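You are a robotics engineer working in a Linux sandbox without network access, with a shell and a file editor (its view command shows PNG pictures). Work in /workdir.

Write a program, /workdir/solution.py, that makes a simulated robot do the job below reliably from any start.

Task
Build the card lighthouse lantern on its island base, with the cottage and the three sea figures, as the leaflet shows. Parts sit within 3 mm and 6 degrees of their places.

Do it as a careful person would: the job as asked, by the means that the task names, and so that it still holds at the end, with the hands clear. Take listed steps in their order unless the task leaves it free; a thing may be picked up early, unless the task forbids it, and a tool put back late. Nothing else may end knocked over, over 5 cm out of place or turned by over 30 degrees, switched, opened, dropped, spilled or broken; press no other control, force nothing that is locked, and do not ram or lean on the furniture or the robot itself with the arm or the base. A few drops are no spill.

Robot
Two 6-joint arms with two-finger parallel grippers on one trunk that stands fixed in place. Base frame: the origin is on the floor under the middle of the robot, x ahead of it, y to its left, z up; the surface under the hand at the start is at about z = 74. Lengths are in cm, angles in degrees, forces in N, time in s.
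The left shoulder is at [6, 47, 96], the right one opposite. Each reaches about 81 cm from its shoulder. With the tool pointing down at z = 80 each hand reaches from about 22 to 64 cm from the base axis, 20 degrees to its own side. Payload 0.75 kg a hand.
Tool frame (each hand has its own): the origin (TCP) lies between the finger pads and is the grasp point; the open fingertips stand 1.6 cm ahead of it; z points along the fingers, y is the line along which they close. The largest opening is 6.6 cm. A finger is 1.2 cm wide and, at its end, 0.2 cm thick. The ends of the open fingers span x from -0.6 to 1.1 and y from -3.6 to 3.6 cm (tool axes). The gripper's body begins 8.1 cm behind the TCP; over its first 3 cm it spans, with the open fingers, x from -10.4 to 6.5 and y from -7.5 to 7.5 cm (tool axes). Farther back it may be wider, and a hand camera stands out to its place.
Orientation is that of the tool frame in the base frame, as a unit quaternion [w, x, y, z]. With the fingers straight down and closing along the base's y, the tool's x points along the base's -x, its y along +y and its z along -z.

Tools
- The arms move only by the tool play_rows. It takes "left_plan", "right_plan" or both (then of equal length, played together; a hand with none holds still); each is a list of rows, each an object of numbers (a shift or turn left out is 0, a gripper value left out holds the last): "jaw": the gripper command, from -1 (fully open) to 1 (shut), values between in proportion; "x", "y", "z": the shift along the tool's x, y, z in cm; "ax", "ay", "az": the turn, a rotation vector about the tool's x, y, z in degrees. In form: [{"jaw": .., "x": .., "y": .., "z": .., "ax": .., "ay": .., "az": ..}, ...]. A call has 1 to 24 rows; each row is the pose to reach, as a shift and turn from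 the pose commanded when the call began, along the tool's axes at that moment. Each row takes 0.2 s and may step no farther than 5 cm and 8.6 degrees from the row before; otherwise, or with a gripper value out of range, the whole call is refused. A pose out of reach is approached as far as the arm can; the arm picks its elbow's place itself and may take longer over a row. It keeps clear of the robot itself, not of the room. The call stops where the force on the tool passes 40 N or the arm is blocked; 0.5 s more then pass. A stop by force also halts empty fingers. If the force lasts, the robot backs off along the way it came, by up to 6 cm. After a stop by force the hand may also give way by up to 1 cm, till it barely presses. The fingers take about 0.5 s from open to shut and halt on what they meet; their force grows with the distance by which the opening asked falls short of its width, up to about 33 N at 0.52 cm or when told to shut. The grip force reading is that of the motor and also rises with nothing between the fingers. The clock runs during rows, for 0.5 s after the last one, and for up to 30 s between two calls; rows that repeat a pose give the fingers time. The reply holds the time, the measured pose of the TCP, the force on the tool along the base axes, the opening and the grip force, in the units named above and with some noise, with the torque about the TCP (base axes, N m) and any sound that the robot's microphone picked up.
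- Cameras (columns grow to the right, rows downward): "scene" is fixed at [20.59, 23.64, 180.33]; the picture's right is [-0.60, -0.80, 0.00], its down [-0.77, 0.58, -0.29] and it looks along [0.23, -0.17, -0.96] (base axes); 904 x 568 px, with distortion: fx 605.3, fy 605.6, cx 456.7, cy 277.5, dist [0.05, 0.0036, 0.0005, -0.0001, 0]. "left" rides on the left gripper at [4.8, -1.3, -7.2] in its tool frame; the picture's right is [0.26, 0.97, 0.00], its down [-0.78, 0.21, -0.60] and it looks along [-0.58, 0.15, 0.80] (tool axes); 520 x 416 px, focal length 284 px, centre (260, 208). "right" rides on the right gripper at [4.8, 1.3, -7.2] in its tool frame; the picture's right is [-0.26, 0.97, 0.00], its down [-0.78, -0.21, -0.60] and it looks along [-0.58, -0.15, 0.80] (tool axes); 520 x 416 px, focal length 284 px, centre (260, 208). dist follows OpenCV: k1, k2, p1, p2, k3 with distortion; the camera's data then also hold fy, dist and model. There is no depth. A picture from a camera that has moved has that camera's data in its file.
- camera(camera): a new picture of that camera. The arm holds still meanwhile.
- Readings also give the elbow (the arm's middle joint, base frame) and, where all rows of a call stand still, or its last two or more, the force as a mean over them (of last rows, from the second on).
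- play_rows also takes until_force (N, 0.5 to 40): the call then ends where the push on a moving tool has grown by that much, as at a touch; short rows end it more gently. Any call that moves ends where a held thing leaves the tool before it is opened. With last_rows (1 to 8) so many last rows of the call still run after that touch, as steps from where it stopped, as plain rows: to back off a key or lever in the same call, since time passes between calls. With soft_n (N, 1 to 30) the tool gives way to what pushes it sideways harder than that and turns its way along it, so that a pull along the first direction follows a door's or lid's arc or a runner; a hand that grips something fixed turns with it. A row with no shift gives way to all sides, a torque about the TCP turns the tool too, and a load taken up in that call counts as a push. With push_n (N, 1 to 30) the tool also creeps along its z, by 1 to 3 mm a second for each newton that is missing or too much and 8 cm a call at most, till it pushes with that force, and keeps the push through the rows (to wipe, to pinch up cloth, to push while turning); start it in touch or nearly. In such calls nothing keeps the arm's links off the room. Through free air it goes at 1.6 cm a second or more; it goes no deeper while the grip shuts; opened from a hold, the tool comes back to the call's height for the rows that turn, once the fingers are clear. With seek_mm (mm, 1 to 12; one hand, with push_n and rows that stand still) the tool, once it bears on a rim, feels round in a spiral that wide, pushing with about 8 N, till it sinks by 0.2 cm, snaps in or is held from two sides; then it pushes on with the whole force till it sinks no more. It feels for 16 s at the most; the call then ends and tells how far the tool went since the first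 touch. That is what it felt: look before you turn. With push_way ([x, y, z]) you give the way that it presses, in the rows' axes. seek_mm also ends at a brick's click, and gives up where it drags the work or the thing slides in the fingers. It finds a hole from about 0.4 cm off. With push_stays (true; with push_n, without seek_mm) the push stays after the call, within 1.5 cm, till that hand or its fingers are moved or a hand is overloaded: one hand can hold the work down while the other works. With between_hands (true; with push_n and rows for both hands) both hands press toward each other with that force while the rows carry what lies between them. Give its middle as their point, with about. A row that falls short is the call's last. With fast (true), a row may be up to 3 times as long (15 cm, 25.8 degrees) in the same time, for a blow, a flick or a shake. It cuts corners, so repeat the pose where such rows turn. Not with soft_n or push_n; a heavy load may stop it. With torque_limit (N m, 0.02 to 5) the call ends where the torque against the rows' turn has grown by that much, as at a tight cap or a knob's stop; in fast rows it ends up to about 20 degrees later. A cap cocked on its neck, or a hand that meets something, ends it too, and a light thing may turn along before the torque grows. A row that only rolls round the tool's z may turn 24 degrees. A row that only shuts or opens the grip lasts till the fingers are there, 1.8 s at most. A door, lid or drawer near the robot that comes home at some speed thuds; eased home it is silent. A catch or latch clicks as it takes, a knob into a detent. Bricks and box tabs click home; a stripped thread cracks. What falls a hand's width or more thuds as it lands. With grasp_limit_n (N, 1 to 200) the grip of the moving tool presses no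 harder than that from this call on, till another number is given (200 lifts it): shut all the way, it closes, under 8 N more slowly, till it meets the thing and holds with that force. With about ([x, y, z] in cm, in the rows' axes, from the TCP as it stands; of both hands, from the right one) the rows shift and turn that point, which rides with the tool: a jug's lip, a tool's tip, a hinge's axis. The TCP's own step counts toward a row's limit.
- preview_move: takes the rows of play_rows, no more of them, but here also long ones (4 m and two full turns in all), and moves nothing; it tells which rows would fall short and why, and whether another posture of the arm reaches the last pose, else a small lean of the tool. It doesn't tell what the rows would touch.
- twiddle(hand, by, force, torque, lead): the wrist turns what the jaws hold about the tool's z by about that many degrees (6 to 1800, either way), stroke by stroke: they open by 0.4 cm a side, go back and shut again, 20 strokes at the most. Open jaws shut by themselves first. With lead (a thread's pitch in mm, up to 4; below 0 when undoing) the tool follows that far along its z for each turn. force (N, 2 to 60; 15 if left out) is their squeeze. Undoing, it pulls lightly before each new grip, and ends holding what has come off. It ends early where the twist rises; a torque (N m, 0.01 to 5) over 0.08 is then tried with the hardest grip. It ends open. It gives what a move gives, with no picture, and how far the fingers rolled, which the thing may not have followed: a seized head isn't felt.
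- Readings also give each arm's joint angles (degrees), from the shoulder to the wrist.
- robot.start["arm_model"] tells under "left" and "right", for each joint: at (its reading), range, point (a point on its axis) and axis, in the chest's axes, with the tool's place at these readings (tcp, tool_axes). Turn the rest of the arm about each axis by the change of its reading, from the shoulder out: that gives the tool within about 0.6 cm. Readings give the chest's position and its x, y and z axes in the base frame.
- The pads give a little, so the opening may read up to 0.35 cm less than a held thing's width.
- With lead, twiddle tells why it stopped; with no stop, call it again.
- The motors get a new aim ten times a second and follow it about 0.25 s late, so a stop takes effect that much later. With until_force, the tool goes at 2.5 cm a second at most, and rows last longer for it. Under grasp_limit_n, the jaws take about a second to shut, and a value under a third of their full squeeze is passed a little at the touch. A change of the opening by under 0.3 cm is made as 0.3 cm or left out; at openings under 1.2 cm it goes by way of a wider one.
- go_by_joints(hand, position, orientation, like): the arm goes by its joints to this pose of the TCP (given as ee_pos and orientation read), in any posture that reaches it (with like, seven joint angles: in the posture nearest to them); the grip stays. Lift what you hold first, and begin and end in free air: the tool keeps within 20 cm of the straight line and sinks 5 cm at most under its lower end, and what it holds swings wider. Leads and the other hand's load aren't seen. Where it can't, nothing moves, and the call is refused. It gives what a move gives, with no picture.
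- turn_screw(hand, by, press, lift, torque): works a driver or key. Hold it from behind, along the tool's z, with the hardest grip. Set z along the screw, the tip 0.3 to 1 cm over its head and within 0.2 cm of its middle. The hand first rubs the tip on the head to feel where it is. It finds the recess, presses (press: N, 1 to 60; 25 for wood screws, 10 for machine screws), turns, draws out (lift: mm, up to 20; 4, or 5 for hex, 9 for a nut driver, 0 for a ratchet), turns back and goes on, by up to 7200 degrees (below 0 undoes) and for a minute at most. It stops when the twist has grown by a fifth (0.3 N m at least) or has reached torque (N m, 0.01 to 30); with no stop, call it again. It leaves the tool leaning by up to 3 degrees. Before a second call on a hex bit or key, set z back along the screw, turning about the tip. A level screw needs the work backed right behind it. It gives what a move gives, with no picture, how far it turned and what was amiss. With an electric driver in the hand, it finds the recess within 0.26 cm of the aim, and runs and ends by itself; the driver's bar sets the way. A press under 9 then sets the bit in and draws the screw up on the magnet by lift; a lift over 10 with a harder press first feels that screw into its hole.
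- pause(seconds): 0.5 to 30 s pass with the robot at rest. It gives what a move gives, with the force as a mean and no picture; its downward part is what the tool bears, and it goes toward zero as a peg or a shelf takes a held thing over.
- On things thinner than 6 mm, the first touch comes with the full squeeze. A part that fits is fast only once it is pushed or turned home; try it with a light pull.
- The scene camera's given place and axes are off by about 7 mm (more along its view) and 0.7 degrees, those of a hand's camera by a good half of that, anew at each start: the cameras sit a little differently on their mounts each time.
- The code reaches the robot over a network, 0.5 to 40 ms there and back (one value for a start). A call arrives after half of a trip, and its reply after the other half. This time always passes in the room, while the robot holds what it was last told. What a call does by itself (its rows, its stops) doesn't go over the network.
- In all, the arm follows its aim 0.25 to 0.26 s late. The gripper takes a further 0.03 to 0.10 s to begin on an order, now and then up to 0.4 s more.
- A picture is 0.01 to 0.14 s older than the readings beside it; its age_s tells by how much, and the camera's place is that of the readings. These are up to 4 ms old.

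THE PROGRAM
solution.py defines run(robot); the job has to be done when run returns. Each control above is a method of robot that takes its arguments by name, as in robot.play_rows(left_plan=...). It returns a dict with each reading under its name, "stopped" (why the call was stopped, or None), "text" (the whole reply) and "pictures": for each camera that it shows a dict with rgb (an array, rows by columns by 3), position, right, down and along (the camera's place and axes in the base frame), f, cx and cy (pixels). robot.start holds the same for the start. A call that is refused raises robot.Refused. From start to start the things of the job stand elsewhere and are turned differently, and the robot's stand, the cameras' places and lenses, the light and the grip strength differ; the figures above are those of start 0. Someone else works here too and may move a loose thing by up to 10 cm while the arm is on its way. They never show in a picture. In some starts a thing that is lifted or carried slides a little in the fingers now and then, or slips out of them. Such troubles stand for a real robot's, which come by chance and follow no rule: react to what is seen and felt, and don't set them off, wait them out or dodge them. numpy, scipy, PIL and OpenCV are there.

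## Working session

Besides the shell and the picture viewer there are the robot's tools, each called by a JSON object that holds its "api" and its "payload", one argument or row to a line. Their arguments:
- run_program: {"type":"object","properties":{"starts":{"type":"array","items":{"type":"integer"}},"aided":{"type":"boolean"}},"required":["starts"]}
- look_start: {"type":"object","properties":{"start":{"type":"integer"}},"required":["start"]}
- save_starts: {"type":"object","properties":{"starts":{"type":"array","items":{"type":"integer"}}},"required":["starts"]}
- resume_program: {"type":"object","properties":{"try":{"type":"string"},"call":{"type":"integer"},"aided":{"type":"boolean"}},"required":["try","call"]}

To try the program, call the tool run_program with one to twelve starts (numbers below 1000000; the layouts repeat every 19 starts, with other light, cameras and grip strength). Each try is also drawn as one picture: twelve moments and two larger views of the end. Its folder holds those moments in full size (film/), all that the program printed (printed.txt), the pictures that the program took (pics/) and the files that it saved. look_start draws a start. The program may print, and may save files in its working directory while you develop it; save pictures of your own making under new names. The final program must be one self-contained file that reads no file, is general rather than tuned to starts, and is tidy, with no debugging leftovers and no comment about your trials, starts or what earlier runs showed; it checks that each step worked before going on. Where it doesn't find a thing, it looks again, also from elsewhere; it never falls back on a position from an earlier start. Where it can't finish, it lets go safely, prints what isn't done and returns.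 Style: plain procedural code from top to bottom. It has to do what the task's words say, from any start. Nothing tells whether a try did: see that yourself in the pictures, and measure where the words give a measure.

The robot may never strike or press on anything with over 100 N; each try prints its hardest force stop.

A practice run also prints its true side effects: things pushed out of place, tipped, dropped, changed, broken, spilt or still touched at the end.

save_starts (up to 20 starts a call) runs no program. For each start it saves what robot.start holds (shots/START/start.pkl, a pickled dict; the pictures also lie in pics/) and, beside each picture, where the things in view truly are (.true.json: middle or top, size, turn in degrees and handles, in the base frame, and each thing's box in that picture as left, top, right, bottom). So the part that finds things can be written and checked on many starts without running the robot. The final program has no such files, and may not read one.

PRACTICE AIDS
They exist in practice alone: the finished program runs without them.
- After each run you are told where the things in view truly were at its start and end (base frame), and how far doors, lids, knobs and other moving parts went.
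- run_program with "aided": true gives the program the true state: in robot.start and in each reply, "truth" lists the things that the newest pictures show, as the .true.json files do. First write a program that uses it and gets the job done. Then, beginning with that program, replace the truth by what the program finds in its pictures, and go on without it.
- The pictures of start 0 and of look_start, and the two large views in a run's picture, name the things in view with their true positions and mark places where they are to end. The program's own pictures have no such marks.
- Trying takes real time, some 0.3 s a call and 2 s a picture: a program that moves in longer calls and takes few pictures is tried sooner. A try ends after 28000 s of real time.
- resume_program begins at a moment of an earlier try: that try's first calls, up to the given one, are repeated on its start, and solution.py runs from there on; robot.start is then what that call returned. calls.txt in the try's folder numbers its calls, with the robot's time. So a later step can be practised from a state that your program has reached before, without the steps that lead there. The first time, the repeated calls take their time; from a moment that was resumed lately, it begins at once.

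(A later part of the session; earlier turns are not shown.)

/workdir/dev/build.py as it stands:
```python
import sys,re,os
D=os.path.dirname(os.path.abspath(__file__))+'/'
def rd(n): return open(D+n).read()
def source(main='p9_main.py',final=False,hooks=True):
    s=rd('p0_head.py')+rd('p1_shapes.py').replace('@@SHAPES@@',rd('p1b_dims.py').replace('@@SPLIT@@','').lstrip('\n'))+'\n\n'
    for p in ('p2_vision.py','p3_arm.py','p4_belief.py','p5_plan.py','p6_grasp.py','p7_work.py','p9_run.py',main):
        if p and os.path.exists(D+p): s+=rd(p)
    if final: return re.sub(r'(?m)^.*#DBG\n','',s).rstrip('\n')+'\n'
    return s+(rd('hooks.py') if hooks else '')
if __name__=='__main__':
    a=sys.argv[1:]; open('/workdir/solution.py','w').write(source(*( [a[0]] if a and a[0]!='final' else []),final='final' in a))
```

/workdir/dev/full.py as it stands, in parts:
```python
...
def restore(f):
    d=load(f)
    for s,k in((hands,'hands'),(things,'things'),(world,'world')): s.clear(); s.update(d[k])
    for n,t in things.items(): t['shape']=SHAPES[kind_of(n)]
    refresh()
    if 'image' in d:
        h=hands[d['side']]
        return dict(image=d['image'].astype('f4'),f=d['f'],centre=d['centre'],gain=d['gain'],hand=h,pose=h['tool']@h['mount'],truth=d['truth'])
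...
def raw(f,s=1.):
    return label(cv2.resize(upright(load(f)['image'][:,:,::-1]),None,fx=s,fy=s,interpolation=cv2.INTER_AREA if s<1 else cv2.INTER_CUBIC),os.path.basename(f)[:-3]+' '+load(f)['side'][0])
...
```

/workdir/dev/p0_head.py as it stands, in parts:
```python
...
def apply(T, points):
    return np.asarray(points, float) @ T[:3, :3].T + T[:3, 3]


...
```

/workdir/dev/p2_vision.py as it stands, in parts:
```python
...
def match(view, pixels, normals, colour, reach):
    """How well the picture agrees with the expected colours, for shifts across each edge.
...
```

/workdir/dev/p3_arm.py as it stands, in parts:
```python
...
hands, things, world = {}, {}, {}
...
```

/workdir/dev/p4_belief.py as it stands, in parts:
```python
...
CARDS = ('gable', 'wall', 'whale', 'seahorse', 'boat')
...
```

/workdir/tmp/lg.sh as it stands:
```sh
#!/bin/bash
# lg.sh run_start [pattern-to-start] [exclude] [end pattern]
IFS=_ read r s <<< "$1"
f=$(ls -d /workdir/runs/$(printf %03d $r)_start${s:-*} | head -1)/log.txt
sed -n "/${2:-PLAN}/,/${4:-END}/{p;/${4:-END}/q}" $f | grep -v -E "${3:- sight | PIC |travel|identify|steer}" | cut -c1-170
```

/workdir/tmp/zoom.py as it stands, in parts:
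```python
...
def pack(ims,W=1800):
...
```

```bash
cd /workdir; bash tmp/lg.sh 21_5 "PLAN whale" " sight |travel|identify|steer|watch" "PLAN seahorse" | awk '/wiggle/{w++; if(w>12 && w<58) next} {print}' | cut -d' ' -f2- | cut -c1-140 | head -110
```

```text
PLAN whale 1.10 right 40.00 True [47.69 5.54 75.46]
PIC 97 right [1.26 1.24 1.28]
PIC 98 right [1.53 1.48 1.56]
  grasp miss [-0.05 -0.01 0.05 -0.11 -0.11 0.33] ([45.0, -21.2, 77.2], -90.0, 90)
  gripped whale 0.09
PIC 99 right [1.15 1.16 1.20]
PIC 100 left [1.12 1.10 1.14]
  seen whale [0.43 0.40 -1.29] [1.14 0.09 -0.15] ([47.8, 5.4, 80.4], -90.0, 90)
PIC 101 right [1.14 1.14 1.18]
PIC 102 left [1.22 1.19 1.24]
  seen whale [-0.01 -0.04 -0.09] [-0.53 -0.55 0.19] ([48.1, 5.6, 79.3], -90.0, 90)
    ease [0.00 0.76 0.00 0.00 0.00 0.00] [-0.03 -0.26 -0.09 0.12 -0.38 -0.47]
  dipped whale [-0.22 -0.11 -0.42]
    wiggle 1 0.33 0 [-0.25 -0.14 -1.06]
    wiggle 1 -0.33 0 [-0.21 -0.11 -1.06]
    wiggle 1 0 0.80 [-0.19 -0.12 -1.06]
    wiggle 1 0 -0.80 [-0.37 -0.15 -1.07]
    wiggle 1 0 0 [-0.38 -0.17 -1.06]
    wiggle 1.70 0.33 0 [-0.34 -0.16 -1.07]
    wiggle 1.70 -0.33 0 [-0.32 -0.07 -1.07]
    wiggle 1.70 0 0.80 [-0.27 -0.05 -1.08]
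    wiggle 1.70 0 -0.80 [-0.49 -0.17 -1.06]
    wiggle 1.70 0 0 [-0.51 -0.19 -1.06]
    ease [-0.00 -0.76 0.00 0.00 0.00 0.00] [-0.06 0.56 0.02 -0.00 0.11 -0.09]
PIC 103 right [1.06 1.07 1.11]
PIC 104 left [1.20 1.16 1.21]
  seen whale [-0.48 -0.16 0.13] [-1.85 -0.32 1.09] ([48.5, 5.6, 79.1], -91.0, 90)
PIC 105 right [1.09 1.09 1.14]
PIC 106 left [1.19 1.16 1.21]
  seen whale [-0.00 0.03 0.04] [-0.09 0.06 -0.15] ([48.0, 5.5, 79.1], -90.0, 90)
    ease [0.00 0.65 0.00 0.00 0.00 0.00] [-0.03 -0.22 -0.19 -0.10 -0.29 -0.11]
  dipped whale [-0.22 -0.01 -0.39]
    wiggle 1 0.33 0 [-0.24 -0.04 -1.04]
    wiggle 1 -0.33 0 [-0.24 -0.02 -1.04]
    ease [-0.00 -0.77 0.00 0.00 0.00 0.00] [-0.02 0.35 -0.03 -0.09 -0.21 0.19]
PIC 107 right [1.17 1.17 1.22]
PIC 108 left [1.12 1.09 1.13]
  seen whale [-0.49 -0.06 -0.19] [-0.21 0.50 0.83] ([48.5, 5.7, 79.4], -91.0, 91)
PIC 109 right [1.18 1.17 1.22]
PIC 110 left [1.17 1.13 1.18]
  seen whale [-0.02 -0.05 0.05] [-0.11 0.17 -0.06] ([48.0, 5.6, 79.1], -90.0, 91)
    ease [0.00 0.64 0.00 0.00 0.00 0.00] [-0.08 -0.19 -0.21 0.51 -0.02 -0.41]
  dipped whale [-0.10 -0.17 -0.46]
    ease [-0.00 -0.72 0.00 0.00 0.00 0.00] [-0.05 0.31 0.07 0.07 -0.14 0.08]
PIC 111 right [1.10 1.10 1.15]
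PIC 112 left [1.21 1.18 1.23]
  seen whale [-0.50 -0.17 -0.15] [-1.01 0.41 0.92] ([48.5, 5.7, 79.4], -91.0, 91)
PIC 113 right [1.16 1.17 1.21]
PIC 114 left [1.10 1.07 1.11]
  seen whale [0.03 -0.01 0.07] [0.36 -0.14 0.00] ([48.0, 5.6, 79.0], -90.0, 90)
    ease [0.00 0.62 0.00 0.00 0.00 0.00] [-0.07 -0.11 -0.27 0.56 -0.06 -0.64]
  dipped whale [-0.06 -0.15 -0.40]
    ease [-0.00 -0.75 0.00 0.00 0.00 0.00] [-0.02 0.51 0.00 -0.01 0.07 -0.11]
TROUBLE whale the whale does not go in
PIC 115 right [1.15 1.14 1.18]
PIC 116 left [0.95 0.91 0.94]
  seen whale [0.29 0.27 -1.44] [0.77 0.05 -0.09] ([48.0, 5.4, 80.5], -90.0, 90)
PIC 117 right [1.23 1.21 1.24]
PIC 118 left [0.91 0.87 0.90]
  seen whale [-0.05 0.07 -0.00] [-0.01 -0.32 -0.03] ([48.1, 5.4, 79.2], -90.0, 90)
PIC 119 right [1.17 1.16 1.20]
PIC 120 left [0.97 0.93 0.96]
  seen whale [0.03 -0.01 0.05] [0.14 0.02 -0.16] ([48.0, 5.5, 79.1], -90.0, 90)
    ease [0.00 0.65 0.00 0.00 0.00 0.00] [-0.08 -0.20 0.03 0.62 -0.46 -0.12]
  dipped whale [-0.12 -0.11 -0.36]
    ease [-0.00 -0.79 0.00 0.00 0.00 0.00] [-0.02 0.35 -0.02 -0.09 -0.00 0.18]
PIC 121 right [1.16 1.15 1.19]
PIC 122 left [1.09 1.04 1.09]
  seen whale [-0.47 -0.08 -0.19] [-0.85 0.37 0.91] ([48.5, 5.6, 79.4], -91.0, 91)
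PIC 123 right [1.14 1.12 1.16]
PIC 124 left [0.93 0.89 0.92]
  seen whale [0.00 -0.04 -0.04] [0.03 -0.03 -0.08] ([48.0, 5.6, 79.1], -90.0, 90)
    ease [0.00 0.72 0.00 0.00 0.00 0.00] [0.01 -0.17 -0.20 0.28 -0.47 -0.40]
  dipped whale [-0.19 -0.21 -0.42]
    wiggle 1.70 0 0.80 [-0.09 -0.10 -1.07]
    wiggle 1.70 0 -0.80 [-0.52 -0.27 -1.06]
    wiggle 1.70 0 0 [-0.47 -0.28 -1.05]
    ease [-0.00 -0.77 0.00 0.00 0.00 0.00] [-0.04 0.33 0.06 -0.00 -0.19 0.14]
PIC 125 right [1.17 1.16 1.20]
PIC 126 left [0.98 0.94 0.98]
  seen whale [-0.56 -0.20 -0.17] [-0.84 0.57 1.24] ([48.5, 5.8, 79.4], -91.0, 91)
PIC 127 right [1.19 1.18 1.22]
PIC 128 left [0.95 0.91 0.95]
  seen whale [0.00 -0.03 0.10] [-0.03 -0.25 0.04] ([48.0, 5.5, 79.0], -90.0, 90)
    ease [0.00 0.60 0.00 0.00 0.00 0.00] [-0.03 -0.31 0.00 0.18 -0.39 -0.53]
  dipped whale [-0.17 -0.10 -0.42]
    wiggle 1 0.33 0 [-0.17 -0.11 -1.07]
    wiggle 1 -0.33 0 [-0.20 -0.13 -1.07]
    wiggle 1 0 0.80 [0.07 0.08 -0.81]
    wiggle 1 0 -0.80 [-0.13 -0.10 -0.78]
    ease [0.00 0.11 0.00 0.00 0.00 0.00] [-0.00 -0.09 0.00 0.05 -0.10 0.03]
  dipped whale [-0.16 -0.11 -0.12]
    ease [0.02 0.65 0.00 0.00 0.00 0.00] [-0.02 -0.67 0.04 -0.01 -0.03 0.07]
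  lowered whale [-0.16 -0.11 -0.77]
    wiggle 1 0.33 0 [-0.18 -0.12 -0.76]
    wiggle 1 -0.33 0 [-0.20 -0.10 -0.75]
    wiggle 1 0 0.80 [-0.15 -0.09 -0.76]
    wiggle 1 0 -0.80 [-0.13 -0.10 -0.23]
    wiggle 1 0 0 [-0.10 -0.06 -0.09]
PIC 129 right [1.19 1.17 1.21]
PIC 130 left [0.98 0.94 0.98]
  in whale [-0.06 -0.05 -0.08] [42.82 59.79 51.67 41.82 45.38 109.21] ([48.0, 5.5, 77.8], -90.0, 90)
PIC 131 right [0.99 0.97 1.00]
PIC 132 left [0.96 0.92 0.95]
  left whale [0.06 0.08 0.08] [-0.16 -0.26 -0.26] ([48.0, 5.5, 77.8], -90.0, 90)
PLAN seahorse 0.28 right 25.00 True [47.71 -2.08 75.46]
```

```bash
cd /workdir; cat dev/p1b_dims.py | cut -c1-260
```

```text
TABLE, MAT = 74., 74.9
DECK = 1.56
ISLAND = (6.65, 12.05)
MAT_EDGES = (-20.47, 11.4, -32.92, 32.93)
CORNER = dict(i=0.03, o=.73, l=2.2, h=.73)
SPIGOT = (2.2, 6.22)
GABLE_SLOTS = ((2.38, -2.44), (2.38, -7.96))
FIGURE_SLOTS = dict(whale=(-4.615, 7.615), seahorse=(-4.615, 0.), boat=(-4.615, -7.615))
COAST = [(6.65, 10.12), (5.75, 10.77), (4.56, 10.84), (4.11, 11.24), (3.36, 11.58), (2.63, 11.63), (1.88, 11.36), (1.1, 10.8), (0.2, 10.78), (-0.46, 10.5), (-1.04, 9.82), (-1.42, 9.01), (-1.75, 7.35), (-1.81, 5.93), (-2.16, 4.77), (-2.45, 2.66), (-2.46, 1.22),
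DRUMS = (3., 2.8, 2.6, 2.4, 2.2)
DRUM = dict(h=2.585, top=3.2, taper=.184, wall=.415, bevel=.15, drop=.14, rim=.36, s0=2.6, h0=.6)
SLOT = dict(w=.225, l=1.44, w2=.125, l2=1.34, d1=.05, d2=.15)
TAB = [(-1.6, 1), (-1.3, 1), (-1.3, .1), (-1.22, 0), (1.22, 0), (1.3, .1), (1.3, 1), (1.6, 1)]
GALLERY = dict(socket=1.65, foot=2.05, r=2.83, z1=.73, deck=.92, ring=1.665, ring2=1.52, well=1.275, zr=1.51, zr1=1.37, floor=.92, ri=2.586, ro=2.84, z2=1.8, top=1.97)
LIGHT = dict(r=1.2, h=1.95, b=.11, f0=.25, f1=.39, z1=2.26, f2=.25, z2=2.82, top=3.1)
GLAZING = dict(inner=1.69, lower=1.69, low=.74, high=3.2, r=1.995, top=3.95)
DOME = dict(plug=1.64, b=.13, z0=.55, r=2.3, z1=1.38, neck=.31, z2=2.85, ball=.47, z3=3.41, cap=.32, top=3.77)
ROOF = dict(half=3.26, rise=2.55, tx=.09, tz=.13, ridge=2.82, chimney=.705, length=4.14, top=4.98)
GABLE = [(1.22, 0), (1.3, .1), (1.3, 1), (2.79, 1), (2.79, 5), (2.2, 5.46), (2.14, 5.35), (2.14, 2.97), (1.86, 2.97),
         (1.85, 5.4), (1.55, 5.96), (0, 7.17)]
WALL = [(2.52, 0), (2.62, .4), (2.62, 2), (2.89, 2), (2.89, .4), (3., 0), (3.61, 0), (3.61, 4)]
WHALE = [(3.02, 4.22), (-1.97, 4.6), (-2.61, 2.78), (-2.52, 2.07)]
SEAHORSE = [(1.34, 4.17), (.86, 5.85), (.36, 6.3), (-.4, 6.34), (-1.59, 5.26)]
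BOAT = [(2.58, 2.57), (.35, 6.24), (.1, 6.34), (-.75, 6.07), (-2.28, 2.48)]
WHALE_PRINT = [(-2.5, 2.7), (-2.3, 2.1), (-1.7, 1.65), (-.7, 1.45), (.9, 1.57), (1.85, 2.05), (2.25, 2.8), (2.18, 3.4), (2.8, 4.1), (2.05, 3.88), (1.4, 4.12), (1.98, 3.4), (1.65, 2.8), (.95, 2.62), (.3, 2.9), (-.5, 3.55), (-1.3, 3.76), (-2.1, 3.45)]
SEAHORSE_PRINT = [(.5, 2.), (.65, 3.4), (.5, 4.4), (.85, 5.2), (.45, 6.05), (-.35, 6.15), (-1.35, 5.25), (-1.3, 5.05), (-.4, 5.4), (.05, 5.2), (-.55, 4.4), (-.68, 3.8), (-.4, 3.1), (.15, 2.4)]
BOAT_PRINT = [(-2.15, 2.43), (-1.62, 1.55), (1.62, 1.55), (2.38, 2.43), (.18, 2.43), (.18, 6.1), (.02, 6.1), (.02, 2.43)]
HOLDER = dict(w=.857, l=1.9, long=4.2, h=.9)
LEAFLET = dict(x=13.6, y0=-21.3, y1=21.3, dx=12.4, z0=-.8, z1=26.5)
FINGER = [[-.122, .848, .012, .2, 1.54], [-2.102, 1.956, .551, 2.636, -4.]]
PALM = [(-2.2, 2.2, -7.6, 7.6, -10., -7.3), (-3.4, 3.4, -7.6, 7.6, -10.6, -9.6), (-10.4, -3., -2.3, 2.3, -13.8, -8.6),
        (2., 6.5, -2.5, 2.5, -9.4, -7.), (-3.6, 3., -3., 3., -23., -10.)]
KNUCKLE = dict(x=2.55, z=-5.82, r=.8, y0=.585, y1=2.8)
@@SPLIT@@

def slot_faces(T):
    loops = [level(oblong(-w, w, -h, h), z) for w, h, z in (
        (SLOT['w'], SLOT['l'], DECK + .009), (SLOT['w'], SLOT['l'], DECK - SLOT['d1']),
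        (SLOT['w2'], SLOT['l2'], DECK - SLOT['d2']), (SLOT['w2'], SLOT['l2'], .1))]
    faces = flat(loops[0], 'hole') + flat(loops[3], 'slot')
    for k, paint in enumerate(('slot', 'tan', 'slot')):
        faces += band(loops[k], loops[k + 1], paint)
    return moved(faces, T)


def spigot_profile(radius, z, top):
    return [(radius, z, 'tan'), (radius, top - DRUM['drop'], 'tan'), (radius - DRUM['bevel'], top, 'tan'), (0, top, 'tan')]


def island_faces():
    (a, b), c = ISLAND, CORNER
    faces = block(-a, a, -b, b, 0, DECK, 'side', 'sea')
    if len(COAST):
        coast = np.array(COAST)
        inward = unit(np.roll(coast, -1, 0) - np.roll(coast, 1, 0))[:, ::-1] * [-1, 1]
        beach = coast + .13 * inward
        beach[[0, -1], 0] = a
        faces += flat(level(coast, DECK + .003), 'foam') + flat(level(beach, DECK + .006), 'sand')
    faces += moved(lathe(spigot_profile(DRUM['s0'], DECK, DECK + DRUM['h0'])), pose((*SPIGOT, 0)))
    for spot in GABLE_SLOTS:
        faces += slot_faces(pose((*spot, 0), 90 * Z))
    for spot in FIGURE_SLOTS.values():
        faces += slot_faces(pose((*spot, 0)))
    for sx in (-1, 1):
        for sy in (-1, 1):
            corner = [(sx * (a + u), sy * (b + v)) for u, v in
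                      ((c['i'], c['i']), (-c['l'], c['i']), (-c['l'], c['o']), (c['o'], c['o']), (c['o'], -c['l']), (c['i'], -c['l']))]
            faces += band(level(corner, 0), level(corner, c['h']), 'wood') + flat(level(corner, c['h']), 'wood')
    return faces


def drum_faces(radius, paint):
    top = radius - DRUM['taper']
    return lathe([(0, 2.2, ''), (radius - DRUM['rim'] - .15, 2.2, 'lining'), (radius - DRUM['rim'], 0, 'lining'), (radius, 0, 'lining'), (top, DRUM['h'], paint),
                  (top - DRUM['wall'], DRUM['h'], paint)] + spigot_profile(top - DRUM['wall'], DRUM['h'], DRUM['top'])[1:])


def painted(profile, paint):
    return lathe([(r, z, paint) for r, z in profile])


def gallery_faces():
    g = GALLERY
    return painted([(0, .65), (g['socket'], .65), (g['socket'], 0), (g['foot'], 0), (g['r'], g['z1']), (g['r'], g['deck']), (g['ring'], g['deck']), (g['ring'], g['zr1']),
                    (g['ring2'], g['zr']), (g['well'], g['zr']), (g['well'], g['floor']), (0, g['floor'])], 'navy') + painted(
        [(g['ri'], g['z2']), (g['ro'], g['z2']), (g['ro'], g['top']), (g['ri'], g['top']), (g['ri'], g['z2'])], 'white')


def light_faces():
    g = LIGHT
    return painted([(0, 0), (g['r'] - g['b'], 0), (g['r'], g['b']), (g['r'], g['h']), (0, g['h'])], 'yellow') + painted(
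        [(g['f0'], g['h'] + .005), (g['f1'], g['z1']), (g['f2'], g['z2']), (0, g['top'])], 'orange')


def glazing_faces():
    g = GLAZING
    return [f for i, z0, z1 in ((g['lower'], 0, g['low']), (g['inner'], g['high'], g['top']))
            for f in painted([(i, z0), (g['r'], z0), (g['r'], z1), (i, z1), (i, z0)], 'navy')]


def dome_faces():
    g = DOME
    return painted([(0, 0), (g['plug'] - g['b'], 0), (g['plug'], g['b']), (g['plug'], g['z0']), (g['r'], g['z0']), (g['r'], g['z1']), (g['neck'], g['z2']),
                    (g['ball'], g['z3']), (g['cap'], g['top']), (0, g['top'])], 'red')


def roof_faces():
    w, c = ROOF['half'], ROOF['chimney']
    section = mirrored([(w, 0), (w + ROOF['tx'], ROOF['tz']), (0, ROOF['ridge'])]) + [(0, ROOF['rise'])]
    ends = [[(u, y, v) for u, v in section] for y in (-ROOF['length'], ROOF['length'])]
    eave = ROOF['ridge'] - c * (ROOF['ridge'] - ROOF['tz']) / (w + ROOF['tx']) + .005
    foot = [(-c, -c, eave), (0, -c, ROOF['ridge'] + .005), (c, -c, eave), (c, c, eave), (0, c, ROOF['ridge'] + .005), (-c, c, eave)]
    head = [(x, y, ROOF['top']) for x, y, _ in foot]
    return band(*ends, 'navy') + flat(ends[0], 'navy') + flat(ends[1], 'navy') + band(foot, head, 'red') + flat(head, 'red')


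def window(u, v):
    return [(oblong(u - .54, u + .54, v - .56, v + .56), 'frame')] + [
        (oblong(u + a - .21, u + a + .21, v + b - .22, v + b + .22), 'pane') for a in (-.245, .245) for b in (-.255, .255)]


def finger_faces(side):
    tip, root = [level(oblong(x0, x1, side * y0, side * y1), z) for x0, x1, y0, y1, z in FINGER]
    return flat(tip, 'finger') + band(tip, root, 'finger')


def knuckle_faces(side):
    k = KNUCKLE
    bow = [(k['x'] + k['r'] * np.cos(a), k['z'] + k['r'] * np.sin(a)) for a in np.radians(np.arange(-90, 91, 30))]
    section = [(-2.12, -4.), (-3.1, -7.3), (1.7, -7.3)] + bow + [(1.9, -4.)]
    ends = [[(x, side * y, z) for x, z in section] for y in (k['y0'], k['y1'])]
    return band(*ends, 'finger') + flat(ends[0], 'finger') + flat(ends[1], 'finger')


def leaflet_faces():
    x0, x1, y0, y1 = LEAFLET['x'], LEAFLET['x'] + LEAFLET['dx'], LEAFLET['y0'], LEAFLET['y1']
    z0, z1 = LEAFLET['z0'], LEAFLET['z1']
    return flat([(x0, y0, z0), (x0, y1, z0), (x1, y1, z1), (x1, y0, z1)], 'paper')


FACES = dict(
    table=lambda: flat(level(oblong(24, 110, -70, 90), TABLE), 'table'),
    mat=lambda: block(*MAT_EDGES, TABLE - MAT, 0, 'wood', 'mat'),
    island=island_faces,
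    leaflet=leaflet_faces,
    drum1=lambda: drum_faces(DRUMS[0], 'red'),
    drum2=lambda: drum_faces(DRUMS[1], 'white'),
    drum3=lambda: drum_faces(DRUMS[2], 'red'),
    drum4=lambda: drum_faces(DRUMS[3], 'white'),
    drum5=lambda: drum_faces(DRUMS[4], 'red'),
    gallery=gallery_faces,
    light=light_faces,
    glazing=glazing_faces,
    dome=dome_faces,
    roof=roof_faces,
    gable=lambda: card(mirrored(GABLE), 'gable', 'gable', window(0, 3.96)),
    wall=lambda: card(mirrored(WALL), 'wall', 'wall', window(-1.65, 2.11) + window(1.65, 2.11) + [(oblong(-.61, .61, .01, 2.65), 'brick')]),
    whale=lambda: card(TAB + WHALE, 'pale', 'lining', [(WHALE_PRINT, 'whale')]),
    seahorse=lambda: card(TAB + SEAHORSE, 'ochre', 'lining', [(SEAHORSE_PRINT, 'amber')]),
    boat=lambda: card(TAB + BOAT, 'sail', 'lining', [(BOAT_PRINT, 'brick')]),
    holder=lambda: block(-HOLDER['w'], HOLDER['w'], -HOLDER['l'], HOLDER['l'], 0, HOLDER['h'], 'wood'),
    long_holder=lambda: block(-HOLDER['w'], HOLDER['w'], -HOLDER['long'], HOLDER['long'], 0, HOLDER['h'], 'wood'),
    palm=lambda: [face for box in PALM for face in block(*box, 'finger')],
    finger_a=lambda: finger_faces(1),
    finger_b=lambda: finger_faces(-1),
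    knuckle_a=lambda: knuckle_faces(1),
    knuckle_b=lambda: knuckle_faces(-1))
SHAPES = {name: mesh(make(), dict(table=2., mat=.4, leaflet=.4).get(name, .1)) for name, make in FACES.items()}
```

```bash
cd /workdir; cat dev/m_rep.py; for f in runs/02[01]_start*/log.txt; do echo == $f; python3 - $f <<'E'
import sys,re
cur=None;prev=None
for l in open(sys.argv[1]):
    r=l.split(' ',1)[1].strip()
    if r.startswith('PLAN'): cur=r[5:] if re.match('PLAN (gable|whale|seah|boat)',r) else None; out=[]; prev=None; name=r[5:13]; got=False
    if not cur: continue
    v=lambda: [float(x) for x in re.findall(r'\[(.*?)\]',r)[0].split()]
    if r.startswith('seen'): yaw=re.findall(r'\[(.*?)\]',r)[1].split()[2]
    if r.startswith('dipped') and not got:
        m=v(); out.append(f'({m[0]:.2f} {m[1]:.2f} {m[2]:.2f})'); 
    if r.startswith('wiggle') and not got:
        m=v()
        if m[2]>-.9: got=True; out.append('W'+' '.join(r.split()[1:4])+f' from {prev} to {m}')
        prev=m
    if r.startswith('lowered'): got=True
    if r.startswith('in '): print(name,cur.split()[-7:-4],' '.join(out[-3:]),'IN',v()[:2],yaw)
E
done | cut -c1-230
```

```text
def run(robot):
    begin(robot)
    first = max(t['centre'][0] for t in robot.start['truth']) < 73
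    hand = hands['right' if first else 'left']
    drive(other(hand), [other(hand)['rest']])
    T = pose((52, -7, 90)) @ leaning(90, 35) if first else pose((52, 8, 97)) @ leaning(-40, 30)
    focus = pose(4 * Z) @ pose(turn=turn_of(inv(T)))
    foot = lambda: (hand['tool'] @ focus)[:3, 3]
    drive(hand, [posture_for(hand, raised(T, 4))])
    def jump(c): align(hand, c - hand['sag'])
    goal, back = line(hand, T, 1.5 * Z, 3); side = np.sign(back - goal + .3 * LEAST); extra = goal + side * np.maximum(abs(back - goal), LEAST) - back
    note('POSE', goal, back - goal, extra)
    for style in ('joints', .2, .5):
        for L in (1.5, 2.2, 4.):
            out, dq = [], []
            for k in range(7):
                path = line(hand, raised(T, 1.5), -L * Z, .2 if style == 'joints' else style * 1.001)
                end = path[-1].copy(); path += np.outer(np.linspace(1, 0, len(path)), extra)
                rise = path[0] + SAG + side * FRICTION; path += SAG - side * FRICTION
                if style == 'joints': jump(rise); jump(path[-1])
                else: play(hand, between(hand, hand['command'], rise, 1.5, 3) + between(hand, rise, path[0], 4, 7) + list(path[1:]))
                out.append(foot() - (raised(T, 1.5 - L) @ focus)[:3, 3]); dq.append(hand['q'] - end)
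            note(style, L, 'mean', np.mean(out, 0), 'sd', np.std(out, 0, ddof=1), 'dq', np.mean(dq, 0), np.std(dq, 0))
== runs/020_start0/log.txt
gable a  ['1.51', 'right', '50.00'] (-0.01 0.03 -0.02) IN [0.01, 0.04] 0.19
gable b  ['0.88', 'right', '35.00'] (0.13 0.11 -0.32) (0.08 0.02 -0.13) (0.02 -0.03 -0.08) IN [-0.12, -0.02] 0.18
whale 2. ['2.52', 'right', '15.00'] (0.11 0.08 -0.13) (0.09 0.03 -0.03) IN [-0.01, -0.02] 0.13
whale 0. ['0.86', 'left', '40.00'] (0.02 0.02 -0.10) IN [0.01, -0.03] -0.08
seahorse ['0.67', 'right', '30.00'] (0.08 0.01 -0.34) (0.08 0.15 -0.12) (0.09 0.10 -0.06) IN [0.09, 0.07] 0.14
boat 0.1 ['0.16', 'right', '15.00'] (0.07 0.03 -0.16) (0.10 -0.01 -0.14) (0.10 -0.05 -0.09) IN [-0.04, -0.11] 0.19
== runs/020_start1/log.txt
gable a  ['0.50', 'right', '30.00'] (-0.06 0.04 -0.34) (-0.10 -0.04 -0.35) (0.03 -0.01 0.06) IN [-0.04, -0.04] 0.09
gable b  ['0.37', 'right', '25.00'] (-0.04 0.13 -0.34) (-0.05 0.12 -0.34) (0.03 0.00 0.04) IN [-0.09, -0.01] 0.06
whale 2. ['2.91', 'right', '45.00'] (-0.00 0.08 -0.11) IN [-0.07, -0.05] -0.09
seahorse ['0.25', 'right', '20.00'] (0.09 0.03 -0.32) (0.05 0.02 -0.32) (0.10 0.06 0.06) IN [0.03, 0.04] 0.02
boat 0.0 ['0.02', 'right', '5.00'] (0.03 0.00 -0.12) (0.04 0.03 -0.20) (0.10 -0.08 0.11) IN [-0.01, -0.07] 0.11
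== runs/020_start14/log.txt
gable a  ['0.48', 'right', '30.00'] (0.07 0.13 -0.36) (0.06 0.11 -0.36) (0.11 0.03 -0.08) IN [-0.06, -0.0] 0.06
gable b  ['0.34', 'right', '25.00'] (-0.05 0.10 -0.39) (-0.07 0.09 -0.39) (0.04 0.04 0.01) IN [-0.04, 0.02] -0.03
whale 2. ['2.16', 'right', '45.00'] (-0.15 -0.00 -0.43) (-0.17 -0.04 -0.44) (0.06 -0.02 -0.09) IN [-0.08, -0.11] 0.06
seahorse ['0.23', 'right', '20.00'] (0.13 0.10 -0.27) (-0.01 0.01 -0.31) (-0.00 0.04 0.12) IN [-0.03, -0.05] 0.18
boat 0.0 ['0.02', 'right', '5.00'] (0.08 0.10 -0.08) IN [0.08, -0.01] -0.16
== runs/020_start3/log.txt
gable a  ['0.60', 'right', '35.00'] (-0.08 0.04 -0.34) (-0.12 -0.02 -0.34) (0.02 0.01 -0.07) IN [-0.03, -0.02] 0.36
gable b  ['0.53', 'right', '30.00'] (0.10 0.12 -0.34) (0.15 -0.03 -0.14) (0.12 -0.02 -0.11) IN [-0.07, -0.02] 0.05
whale 2. ['2.59', 'right', '45.00'] (0.05 0.08 -0.17) (0.05 0.07 -0.16) (0.05 0.04 0.04) IN [-0.04, -0.06] -0.02
seahorse ['0.25', 'right', '25.00'] (0.03 -0.03 -0.33) (0.02 -0.04 -0.33) (-0.03 0.11 -0.07) IN [-0.09, -0.03] -0.04
seahorse ['0.28', 'right', '25.00'] (0.05 -0.13 -0.30) (0.03 -0.13 -0.29) (0.05 0.10 0.05) IN [0.06, 0.1] 0.08
boat 0.0 ['0.04', 'right', '10.00'] (-0.01 0.09 -0.09) IN [-0.02, -0.12] -0.16
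== runs/021_start0/log.txt
gable a  ['1.54', 'right', '50.00'] (-0.08 -0.07 -0.34) W1 0 -0.80 from [-0.12, -0.01, -0.98] to [-0.15, -0.1, -0.75] IN [0.01, -0.05] 0.33
gable b  ['0.86', 'right', '35.00'] (-0.05 0.05 -0.30) W1 0 0 from [-0.13, -0.06, -0.96] to [-0.08, -0.04, -0.68] IN [-0.05, 0.02] 0.44
whale 2. ['2.99', 'right', '15.00'] (-0.03 -0.07 -0.37) W1 0 -0.80 from [-0.02, -0.09, -1.03] to [-0.02, -0.12, -0.72] IN [-0.04, -0.08] -0.05
whale 1. ['1.45', 'left', '35.00'] (0.07 0.01 -0.10) IN [0.09, 0.01] 0.24
seahorse ['0.63', 'right', '30.00'] (0.11 0.03 0.07) IN [-0.04, -0.01] 0.13
boat 0.1 ['0.16', 'right', '15.00'] (0.03 0.02 -0.19) W1 0.33 0 from None to [0.04, -0.02, -0.81] IN [0.04, -0.05] 0.14
== runs/021_start2/log.txt
gable a  ['0.55', 'right', '35.00'] (0.02 0.02 -0.29) W1 0 -0.80 from [-0.0, 0.06, -0.94] to [-0.07, -0.1, -0.75] IN [-0.04, -0.01] 0.20
gable b  ['0.41', 'right', '25.00'] (-0.01 0.09 -0.22) W1 0.33 0 from None to [-0.01, 0.06, -0.87] IN [0.02, -0.0] -0.08
whale 2. ['2.61', 'right', '45.00'] (-0.19 -0.08 -0.40) (-0.04 -0.11 -0.34) W1 0 -0.80 from [0.04, -0.1, -0.99] to [-0.1, -0.02, -0.73] IN [-0.03, -0.03] -0.14
seahorse ['0.28', 'right', '25.00'] (0.06 0.06 0.03) IN [0.09, 0.07] 0.03
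boat 0.0 ['0.04', 'right', '10.00'] (0.03 0.05 -0.09) IN [0.02, -0.07] -0.24
== runs/021_start5/log.txt
gable a  ['0.54', 'right', '35.00'] (-0.03 -0.01 -0.30) W1 0 -0.80 from [-0.06, 0.02, -0.95] to [-0.09, -0.1, -0.67] IN [-0.01, -0.07] -0.29
gable b  ['0.47', 'right', '25.00'] (-0.01 0.03 -0.29) W1 0 0 from [-0.07, -0.06, -0.93] to [-0.1, -0.05, -0.64] IN [-0.0, 0.02] 0.17
whale 1. ['1.10', 'right', '40.00'] (-0.19 -0.21 -0.42) (-0.17 -0.10 -0.42) W1 0 0.80 from [-0.2, -0.13, -1.07] to [0.07, 0.08, -0.81] IN [-0.06, -0.05] 0.04
seahorse ['0.28', 'right', '25.00'] (-0.10 -0.03 -0.30) (-0.09 -0.07 -0.32) W1.70 0 -0.80 from [-0.04, -0.13, -0.99] to [-0.2, -0.08, -0.62] IN [-0.01, 0.02] 0.26
boat 0.0 ['0.04', 'right', '10.00'] (-0.18 -0.11 -0.49) (-0.23 -0.12 -0.23) W1 0.33 0 from None to [-0.27, -0.13, -0.88] IN [0.01, -0.1] -0.07
== runs/021_start9/log.txt
gable a  ['0.60', 'right', '35.00'] (-0.15 -0.13 -0.72) (-0.09 0.03 -0.32) W1 0 -0.80 from [-0.1, 0.04, -0.97] to [-0.17, -0.13, -0.76] IN [0.02, -0.0] 0.01
gable b  ['0.56', 'right', '30.00'] (-0.02 0.09 -0.25) W1 0 -0.80 from [-0.02, 0.14, -0.9] to [-0.07, 0.0, -0.89] IN [-0.04, -0.01] -0.15
whale 1. ['1.31', 'right', '40.00'] (-0.15 -0.14 -0.38) W1.70 0 0.80 from [-0.19, -0.1, -0.99] to [0.14, 0.14, -0.89] IN [-0.04, -0.05] 0.04
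seahorse ['0.31', 'right', '25.00'] (-0.06 0.02 -0.25) W1 0 -0.80 from [-0.0, 0.04, -0.9] to [-0.11, -0.02, -0.89] IN [0.09, 0.11] 0.02
boat 0.0 ['0.04', 'right', '10.00'] (-0.06 0.09 -0.33) W1 0 -0.80 from [0.08, 0.13, -0.94] to [-0.06, -0.03, -0.74] IN [0.01, -0.06] 0.01
```

```bash
cd /workdir; bash tmp/lg.sh 21_2 "PLAN glazing" " sight |travel|identify|steer|watch|PIC|wiggle 1 |wiggle 1.70 .*0.33|wiggle 1.70 0 .*80" "PLAN dome" | cut -d' ' -f2- | cut -c1-120 | head -90; grep -B8 -m1 "TROUBLE roof" runs/021_start2/log.txt | cut -c1-200
```

```text
PLAN glazing 0.47 left 35.00 True [54.66 4.22 90.34]
  grasp miss [-0.08 -0.02 -0.02 0.18 0.12 -0.23] ([61.4, 37.7, 76.0], -156.0, 0)
  gripped glazing 3.81
  seen glazing [0.09 -0.28 -1.24] [-2.17 -1.73 0.04] ([54.6, 4.2, 97.2], 91.0, 1)
  seen glazing [-0.02 -0.02 0.07] [-0.10 -0.11 -0.20] ([54.7, 4.1, 95.9], 91.0, 3)
    ease [-0.00 0.70 0.00 0.00 0.00 0.00] [-0.07 0.01 0.32 0.01 -0.30 0.10]
  dipped glazing [-0.06 0.09 -2.21]
    ease [-0.00 0.65 0.00 0.00 0.00 0.00] [0.00 -0.19 0.05 0.30 -0.30 0.00]
  dipped glazing [-0.18 0.05 -1.70]
    ease [-0.00 0.70 0.00 0.00 0.00 0.00] [0.04 -0.29 0.25 0.30 -0.45 -0.20]
  dipped glazing [-0.29 -0.07 -1.03]
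    ease [-0.00 0.40 0.00 0.00 0.00 0.00] [0.03 -0.25 0.13 -0.02 -0.51 0.09]
  dipped glazing [-0.39 -0.03 -0.74]
    ease [-0.00 0.49 0.00 0.00 0.00 0.00] [-0.00 -0.43 -0.00 -0.02 -0.08 0.18]
  dipped glazing [-0.19 0.21 -0.51]
    wiggle 1.70 0 0 [-0.40 0.55 -0.63]
    ease [0.00 -2.94 0.00 0.00 0.00 0.00] [-0.01 -0.06 0.10 0.33 -0.21 -0.10]
  seen glazing [-0.25 0.21 -0.55] [-2.98 -0.99 -0.43] ([55.0, 3.7, 96.4], 91.0, 2)
  seen glazing [-0.01 0.05 0.06] [0.12 0.18 -0.15] ([54.6, 4.0, 95.8], 90.0, 2)
    ease [-0.00 0.71 0.00 0.00 0.00 0.00] [0.01 0.00 0.11 -0.90 -0.19 0.70]
  dipped glazing [0.02 0.31 -2.39]
    ease [-0.00 0.70 0.00 0.00 0.00 0.00] [0.04 -0.03 0.05 -0.21 -0.42 0.19]
  dipped glazing [-0.06 0.36 -1.69]
    ease [-0.00 0.74 0.00 0.00 0.00 0.00] [-0.00 -0.03 0.05 -0.19 -0.27 0.13]
  dipped glazing [-0.05 0.40 -0.91]
    ease [-0.00 0.40 0.00 0.00 0.00 0.00] [-0.03 0.02 0.11 -0.12 -0.19 0.08]
  dipped glazing [0.00 0.44 -0.39]
    ease [-0.00 0.35 0.00 0.00 0.00 0.00] [0.00 -0.28 0.01 -0.10 -0.29 0.11]
  dipped glazing [-0.07 0.50 -0.39]
    wiggle 1.70 0 0 [-0.28 0.62 -0.58]
    ease [0.00 -2.99 0.00 0.00 0.00 0.00] [-0.01 -0.04 0.07 -0.19 -0.01 0.20]
  seen glazing [-0.07 0.41 -0.70] [-0.32 -0.23 0.11] ([54.8, 3.6, 96.6], 90.0, 2)
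  seen glazing [-0.07 0.01 0.15] [0.32 0.00 0.00] ([54.8, 4.0, 95.7], 90.0, 3)
  seen glazing [-0.01 -0.02 0.02] [-0.09 -0.15 -0.09] ([54.7, 4.0, 95.8], 90.0, 2)
    ease [-0.00 0.71 0.00 0.00 0.00 0.00] [-0.10 -0.07 0.26 0.20 -0.51 0.01]
  dipped glazing [-0.12 0.13 -2.43]
    ease [-0.00 0.71 0.00 0.00 0.00 0.00] [0.01 -0.05 0.02 0.03 -0.09 0.02]
  dipped glazing [-0.12 0.10 -1.68]
    ease [-0.00 0.74 0.00 0.00 0.00 0.00] [-0.00 -0.03 0.03 -0.12 -0.30 0.06]
  dipped glazing [-0.14 0.14 -0.92]
    ease [-0.00 0.41 0.00 0.00 0.00 0.00] [-0.01 -0.14 0.10 -0.07 -0.50 0.03]
  dipped glazing [-0.21 0.21 -0.67]
    ease [-0.00 0.46 0.00 0.00 0.00 0.00] [0.00 -0.35 -0.03 0.05 0.00 -0.24]
  dipped glazing [-0.31 0.07 -0.42]
    ease [0.00 -2.99 0.00 0.00 0.00 0.00] [0.02 -0.05 0.03 0.33 0.13 -0.27]
  seen glazing [-0.39 0.06 -0.60] [-0.52 -0.99 -0.40] ([55.2, 3.9, 96.5], 90.0, 1)
  seen glazing [0.01 0.05 0.08] [0.06 0.13 0.05] ([54.7, 3.9, 95.8], 89.0, 2)
    ease [-0.00 0.70 0.00 0.00 0.00 0.00] [-0.03 -0.03 0.08 -0.31 -0.01 0.20]
  dipped glazing [-0.00 0.18 -2.37]
    ease [-0.00 0.69 0.00 0.00 0.00 0.00] [-0.02 0.07 -0.06 0.20 0.05 -0.11]
  dipped glazing [0.01 0.14 -1.53]
    ease [-0.00 0.67 0.00 0.00 0.00 0.00] [0.02 -0.01 0.03 -0.38 -0.10 0.23]
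  dipped glazing [0.06 0.17 -0.78]
    ease [-0.00 0.69 0.00 0.00 0.00 0.00] [-0.02 -0.33 -0.01 0.27 -0.11 0.05]
  dipped glazing [0.03 0.14 -0.39]
    wiggle 1.70 0 0 [-0.15 0.36 -0.54]
    ease [0.00 -3.03 0.00 0.00 0.00 0.00] [0.03 -0.03 0.06 -0.20 0.28 0.10]
TROUBLE glazing the glazing does not go in
  seen glazing [0.05 -0.32 -1.53] [-3.85 -0.86 -0.19] ([54.7, 4.2, 97.4], 74.0, 3)
  seen glazing [0.01 0.02 0.01] [-0.10 -0.01 0.02] ([54.7, 4.0, 95.9], 74.0, 2)
    ease [-0.00 0.72 0.00 0.00 0.00 0.00] [-0.01 -0.00 0.09 -0.41 -0.21 0.39]
  dipped glazing [-0.10 0.17 -2.47]
    ease [-0.00 0.73 0.00 0.00 0.00 0.00] [-0.02 0.02 0.02 -0.20 -0.49 0.10]
  dipped glazing [-0.20 0.21 -1.71]
    ease [-0.00 0.75 0.00 0.00 0.00 0.00] [0.01 0.06 0.01 -0.20 -0.08 0.12]
  dipped glazing [-0.18 0.21 -0.81]
    ease [-0.00 0.72 0.00 0.00 0.00 0.00] [-0.02 -0.29 0.02 -0.19 -0.23 0.18]
  dipped glazing [-0.20 0.25 -0.38]
    ease [0.26 -0.05 0.00 0.00 1.98 0.00] [-0.14 -0.26 0.09 0.33 -0.57 -0.18]
  lowered glazing [-0.14 0.09 -0.29]
    wiggle 1.70 0 0 [-0.11 0.03 -0.56]
  in glazing [0.15 -0.36 -0.69] [-34.82 36.00 68.70 -35.02 38.80 48.18] ([54.7, 4.2, 93.1], 73.0, 7)
  left glazing [-0.00 0.11 0.10] [0.34 0.13 0.02] ([54.7, 4.2, 92.5], 73.0, 0)
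PLAN dome 0.44 left 35.00 True [54.75 4.18 93.78]
216|495|605   sight right roof 0.84 107 [0.00 -0.00 -0.01 0.02 -0.02 0.11] sd [0.02 0.02 0.09 0.44 0.48 0.50]
216|495|605   sight right drum3 0.99 150 [-0.03 -0.03 -0.02 0.66 0.05 -0.46] sd [0.04 0.05 0.06 0.47 0.42 2.07]
218|498|606    steer [0.16 0.04 0.10] [-0.09 -0.04 0.37 -0.13 -0.36 0.02]
219|498|606 PIC 68 right [1.09 1.10 1.17]
219|498|606   sight right island 0.98 171 [0.00 0.01 0.04 0.08 -0.11 0.01] sd [0.04 0.06 0.07 0.18 0.18 0.14]
219|498|606   sight right roof 0.76 110 [-0.03 -0.01 0.02 0.08 -0.38 0.04] sd [0.03 0.03 0.07 0.33 0.35 0.35]
219|498|606   sight right roof 0.73 105 [-0.01 0.00 0.00 0.01 -0.32 -0.02] sd [0.02 0.01 0.05 0.25 0.29 0.27]
219|498|606   sight right drum3 1.00 98 [-0.00 -0.01 -0.02 0.25 0.15 0.29] sd [0.03 0.03 0.04 0.35 0.35 1.73]
220|499|607 TROUBLE roof it found no way there; nothing moved
```

```bash
cd /workdir; export OMP_NUM_THREADS=1 OPENBLAS_NUM_THREADS=1; python - <<'E'
import sys; sys.path.insert(0,'dev')
from full import *
v=restore('runs/021_start2/s068.pk')
for h in hands.values():
    print(h['side'],h['q'],'tool',h['tool'][:3,3],'z',h['tool'][:3,2],'x',h['tool'][:3,0],'wrist',apply(h['tool'],[0,0,-20]),'back',apply(h['tool'],[-10.4,0,-11]),'cam',apply(h['tool'],[6.5,0,-8]))
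cv2.imwrite('tmp/a.png',pack([raw('runs/021_start2/s068.pk',1),cv2.resize(cv2.imread(sorted(glob.glob('runs/021_start2/film/*'))[4]),None,fx=.8,fy=.8)],1450))
E
ls runs/021_start2/film
```

```text
left [-27.82 -16.3  121.66   0.48  63.08  -3.01] tool [33.09 32.94 98.91] z [ 0.2  -0.11 -0.97] x [-0.89  0.39 -0.23] wrist [ 29.08  35.23 118.37] back [ 40.14  30.12 112.  ] cam [ 25.69  36.41 105.2 ]
right [ 75.68  43.19  76.98 -41.3   63.11 -67.88] tool [31.24 -0.72 82.48] z [ 0.57 -0.17 -0.81] x [ 0.77 -0.24  0.59] wrist [19.87  2.64 98.59] back [16.98  3.58 85.18] cam [31.7  -0.9  92.78]
00_0s.png
01_44s.png
02_74s.png
03_153s.png
04_241s.png
05_318s.png
06_418s.png
07_518s.png
08_642s.png
09_798s.png
10_985s.png
11_1196s.png
```

View /workdir/tmp/a.png

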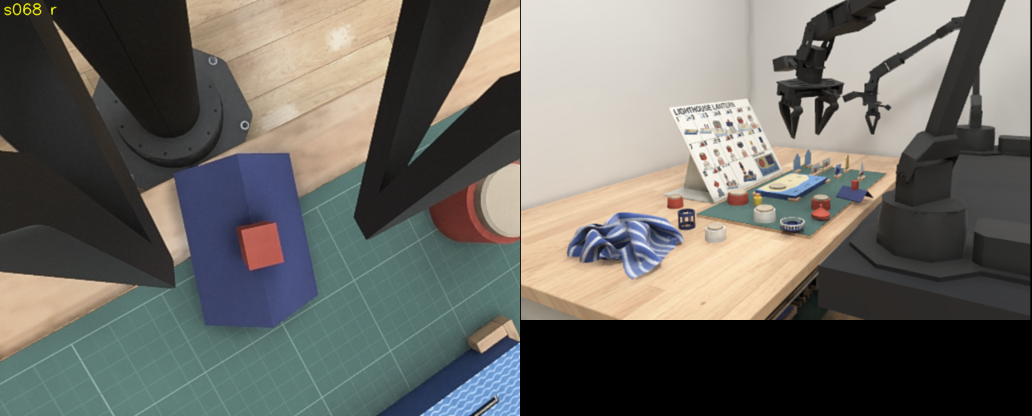

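```bash
cd /workdir; export OMP_NUM_THREADS=1 OPENBLAS_NUM_THREADS=1; python - <<'E'
import re,glob,numpy as np
np.set_printoptions(precision=2,suppress=True,linewidth=170)
G={}
for f in glob.glob('runs/021_start*/log.txt'):
    L=[l.split(' ',1)[1].strip() for l in open(f)]
    first=True
    for i,r in enumerate(L):
        if r.startswith('seen'): first=True
        if r.startswith('ease'):
            s,e=[np.array(x.split(),float) for x in re.findall(r'\[(.*?)\]',r)]
            nx=L[i+1]
            free=nx.startswith(('dipped','lowered')) and not L[i+2].startswith('wiggle')
            if free: G.setdefault((nx.split()[0],nx.split()[1] if nx.split()[1] in('wall','glazing','roof') else 'card' if nx.split()[1] in CARDS else 'round',first,abs(s[4])>0) if (CARDS:=('gable','whale','seahorse','boat')) else 0,[]).append(e)
            first=False
for k,v in sorted(G.items()): print(k,len(v),np.mean(v,0),np.std(v,0))
E
grep -h "steer" runs/021_start*/log.txt | python3 -c "
import sys,re,numpy as np
a=np.array([[float(x) for x in re.findall(r'\[(.*?)\]',l)[1].split()] for l in sys.stdin]); print(len(a),a.mean(0).round(2),a.std(0).round(2))"
```

```text
('dipped', 'card', False, np.False_) 2 [ 0.01 -0.05 -0.06  0.07 -0.01  0.06] [0.01 0.04 0.06 0.01 0.1  0.03]
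('dipped', 'card', True, np.False_) 5 [-0.04 -0.03  0.09  0.09 -0.21 -0.05] [0.05 0.06 0.11 0.25 0.16 0.19]
('dipped', 'glazing', False, np.False_) 11 [ 0.    0.04  0.02 -0.11 -0.15  0.07] [0.02 0.09 0.04 0.15 0.19 0.1 ]
('dipped', 'glazing', True, np.False_) 6 [-0.04  0.01  0.16 -0.26 -0.19  0.27] [0.04 0.06 0.09 0.35 0.19 0.22]
('dipped', 'roof', False, np.False_) 1 [ 0.01  0.03 -0.09  0.01  0.07 -0.02] [0. 0. 0. 0. 0. 0.]
('dipped', 'roof', True, np.False_) 3 [-0.04 -0.07  0.06 -0.01 -0.1   0.11] [0.05 0.03 0.05 0.21 0.21 0.18]
('dipped', 'round', False, np.False_) 8 [-0.01 -0.01 -0.02 -0.01 -0.02 -0.  ] [0.02 0.11 0.03 0.04 0.09 0.05]
('dipped', 'round', True, np.False_) 10 [-0.03 -0.09  0.21 -0.03 -0.25 -0.03] [0.02 0.12 0.14 0.09 0.12 0.13]
('dipped', 'wall', True, np.False_) 8 [-0.04  0.02  0.26  0.16 -0.23 -0.1 ] [0.03 0.18 0.11 0.15 0.22 0.19]
('lowered', 'card', False, np.False_) 5 [ 0.04 -0.06  0.03 -0.07 -0.17  0.21] [0.04 0.04 0.14 0.12 0.21 0.17]
('lowered', 'card', False, np.True_) 9 [ 0.    0.05 -0.08  0.02  0.17 -0.01] [0.06 0.09 0.13 0.15 0.18 0.21]
('lowered', 'glazing', False, np.True_) 1 [ 0.15 -0.01  0.01 -0.02  0.24  0.1 ] [0. 0. 0. 0. 0. 0.]
('lowered', 'round', False, np.False_) 4 [-0.05 -0.05  0.01  0.02 -0.09  0.06] [0.05 0.04 0.03 0.05 0.16 0.08]
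('lowered', 'round', False, np.True_) 11 [-0.01 -0.04  0.    0.04  0.07 -0.04] [0.05 0.04 0.04 0.12 0.25 0.11]
('lowered', 'wall', False, np.False_) 5 [ 0.01 -0.02  0.07 -0.   -0.16  0.08] [0.03 0.13 0.08 0.09 0.16 0.07]
('lowered', 'wall', False, np.True_) 32 [-0.02  0.06 -0.04  0.02  0.06  0.04] [0.05 0.1  0.12 0.15 0.24 0.19]
240 [-0.03  0.07  0.13  0.06 -0.16  0.  ] [0.04 0.13 0.17 0.2  0.2  0.17]
```

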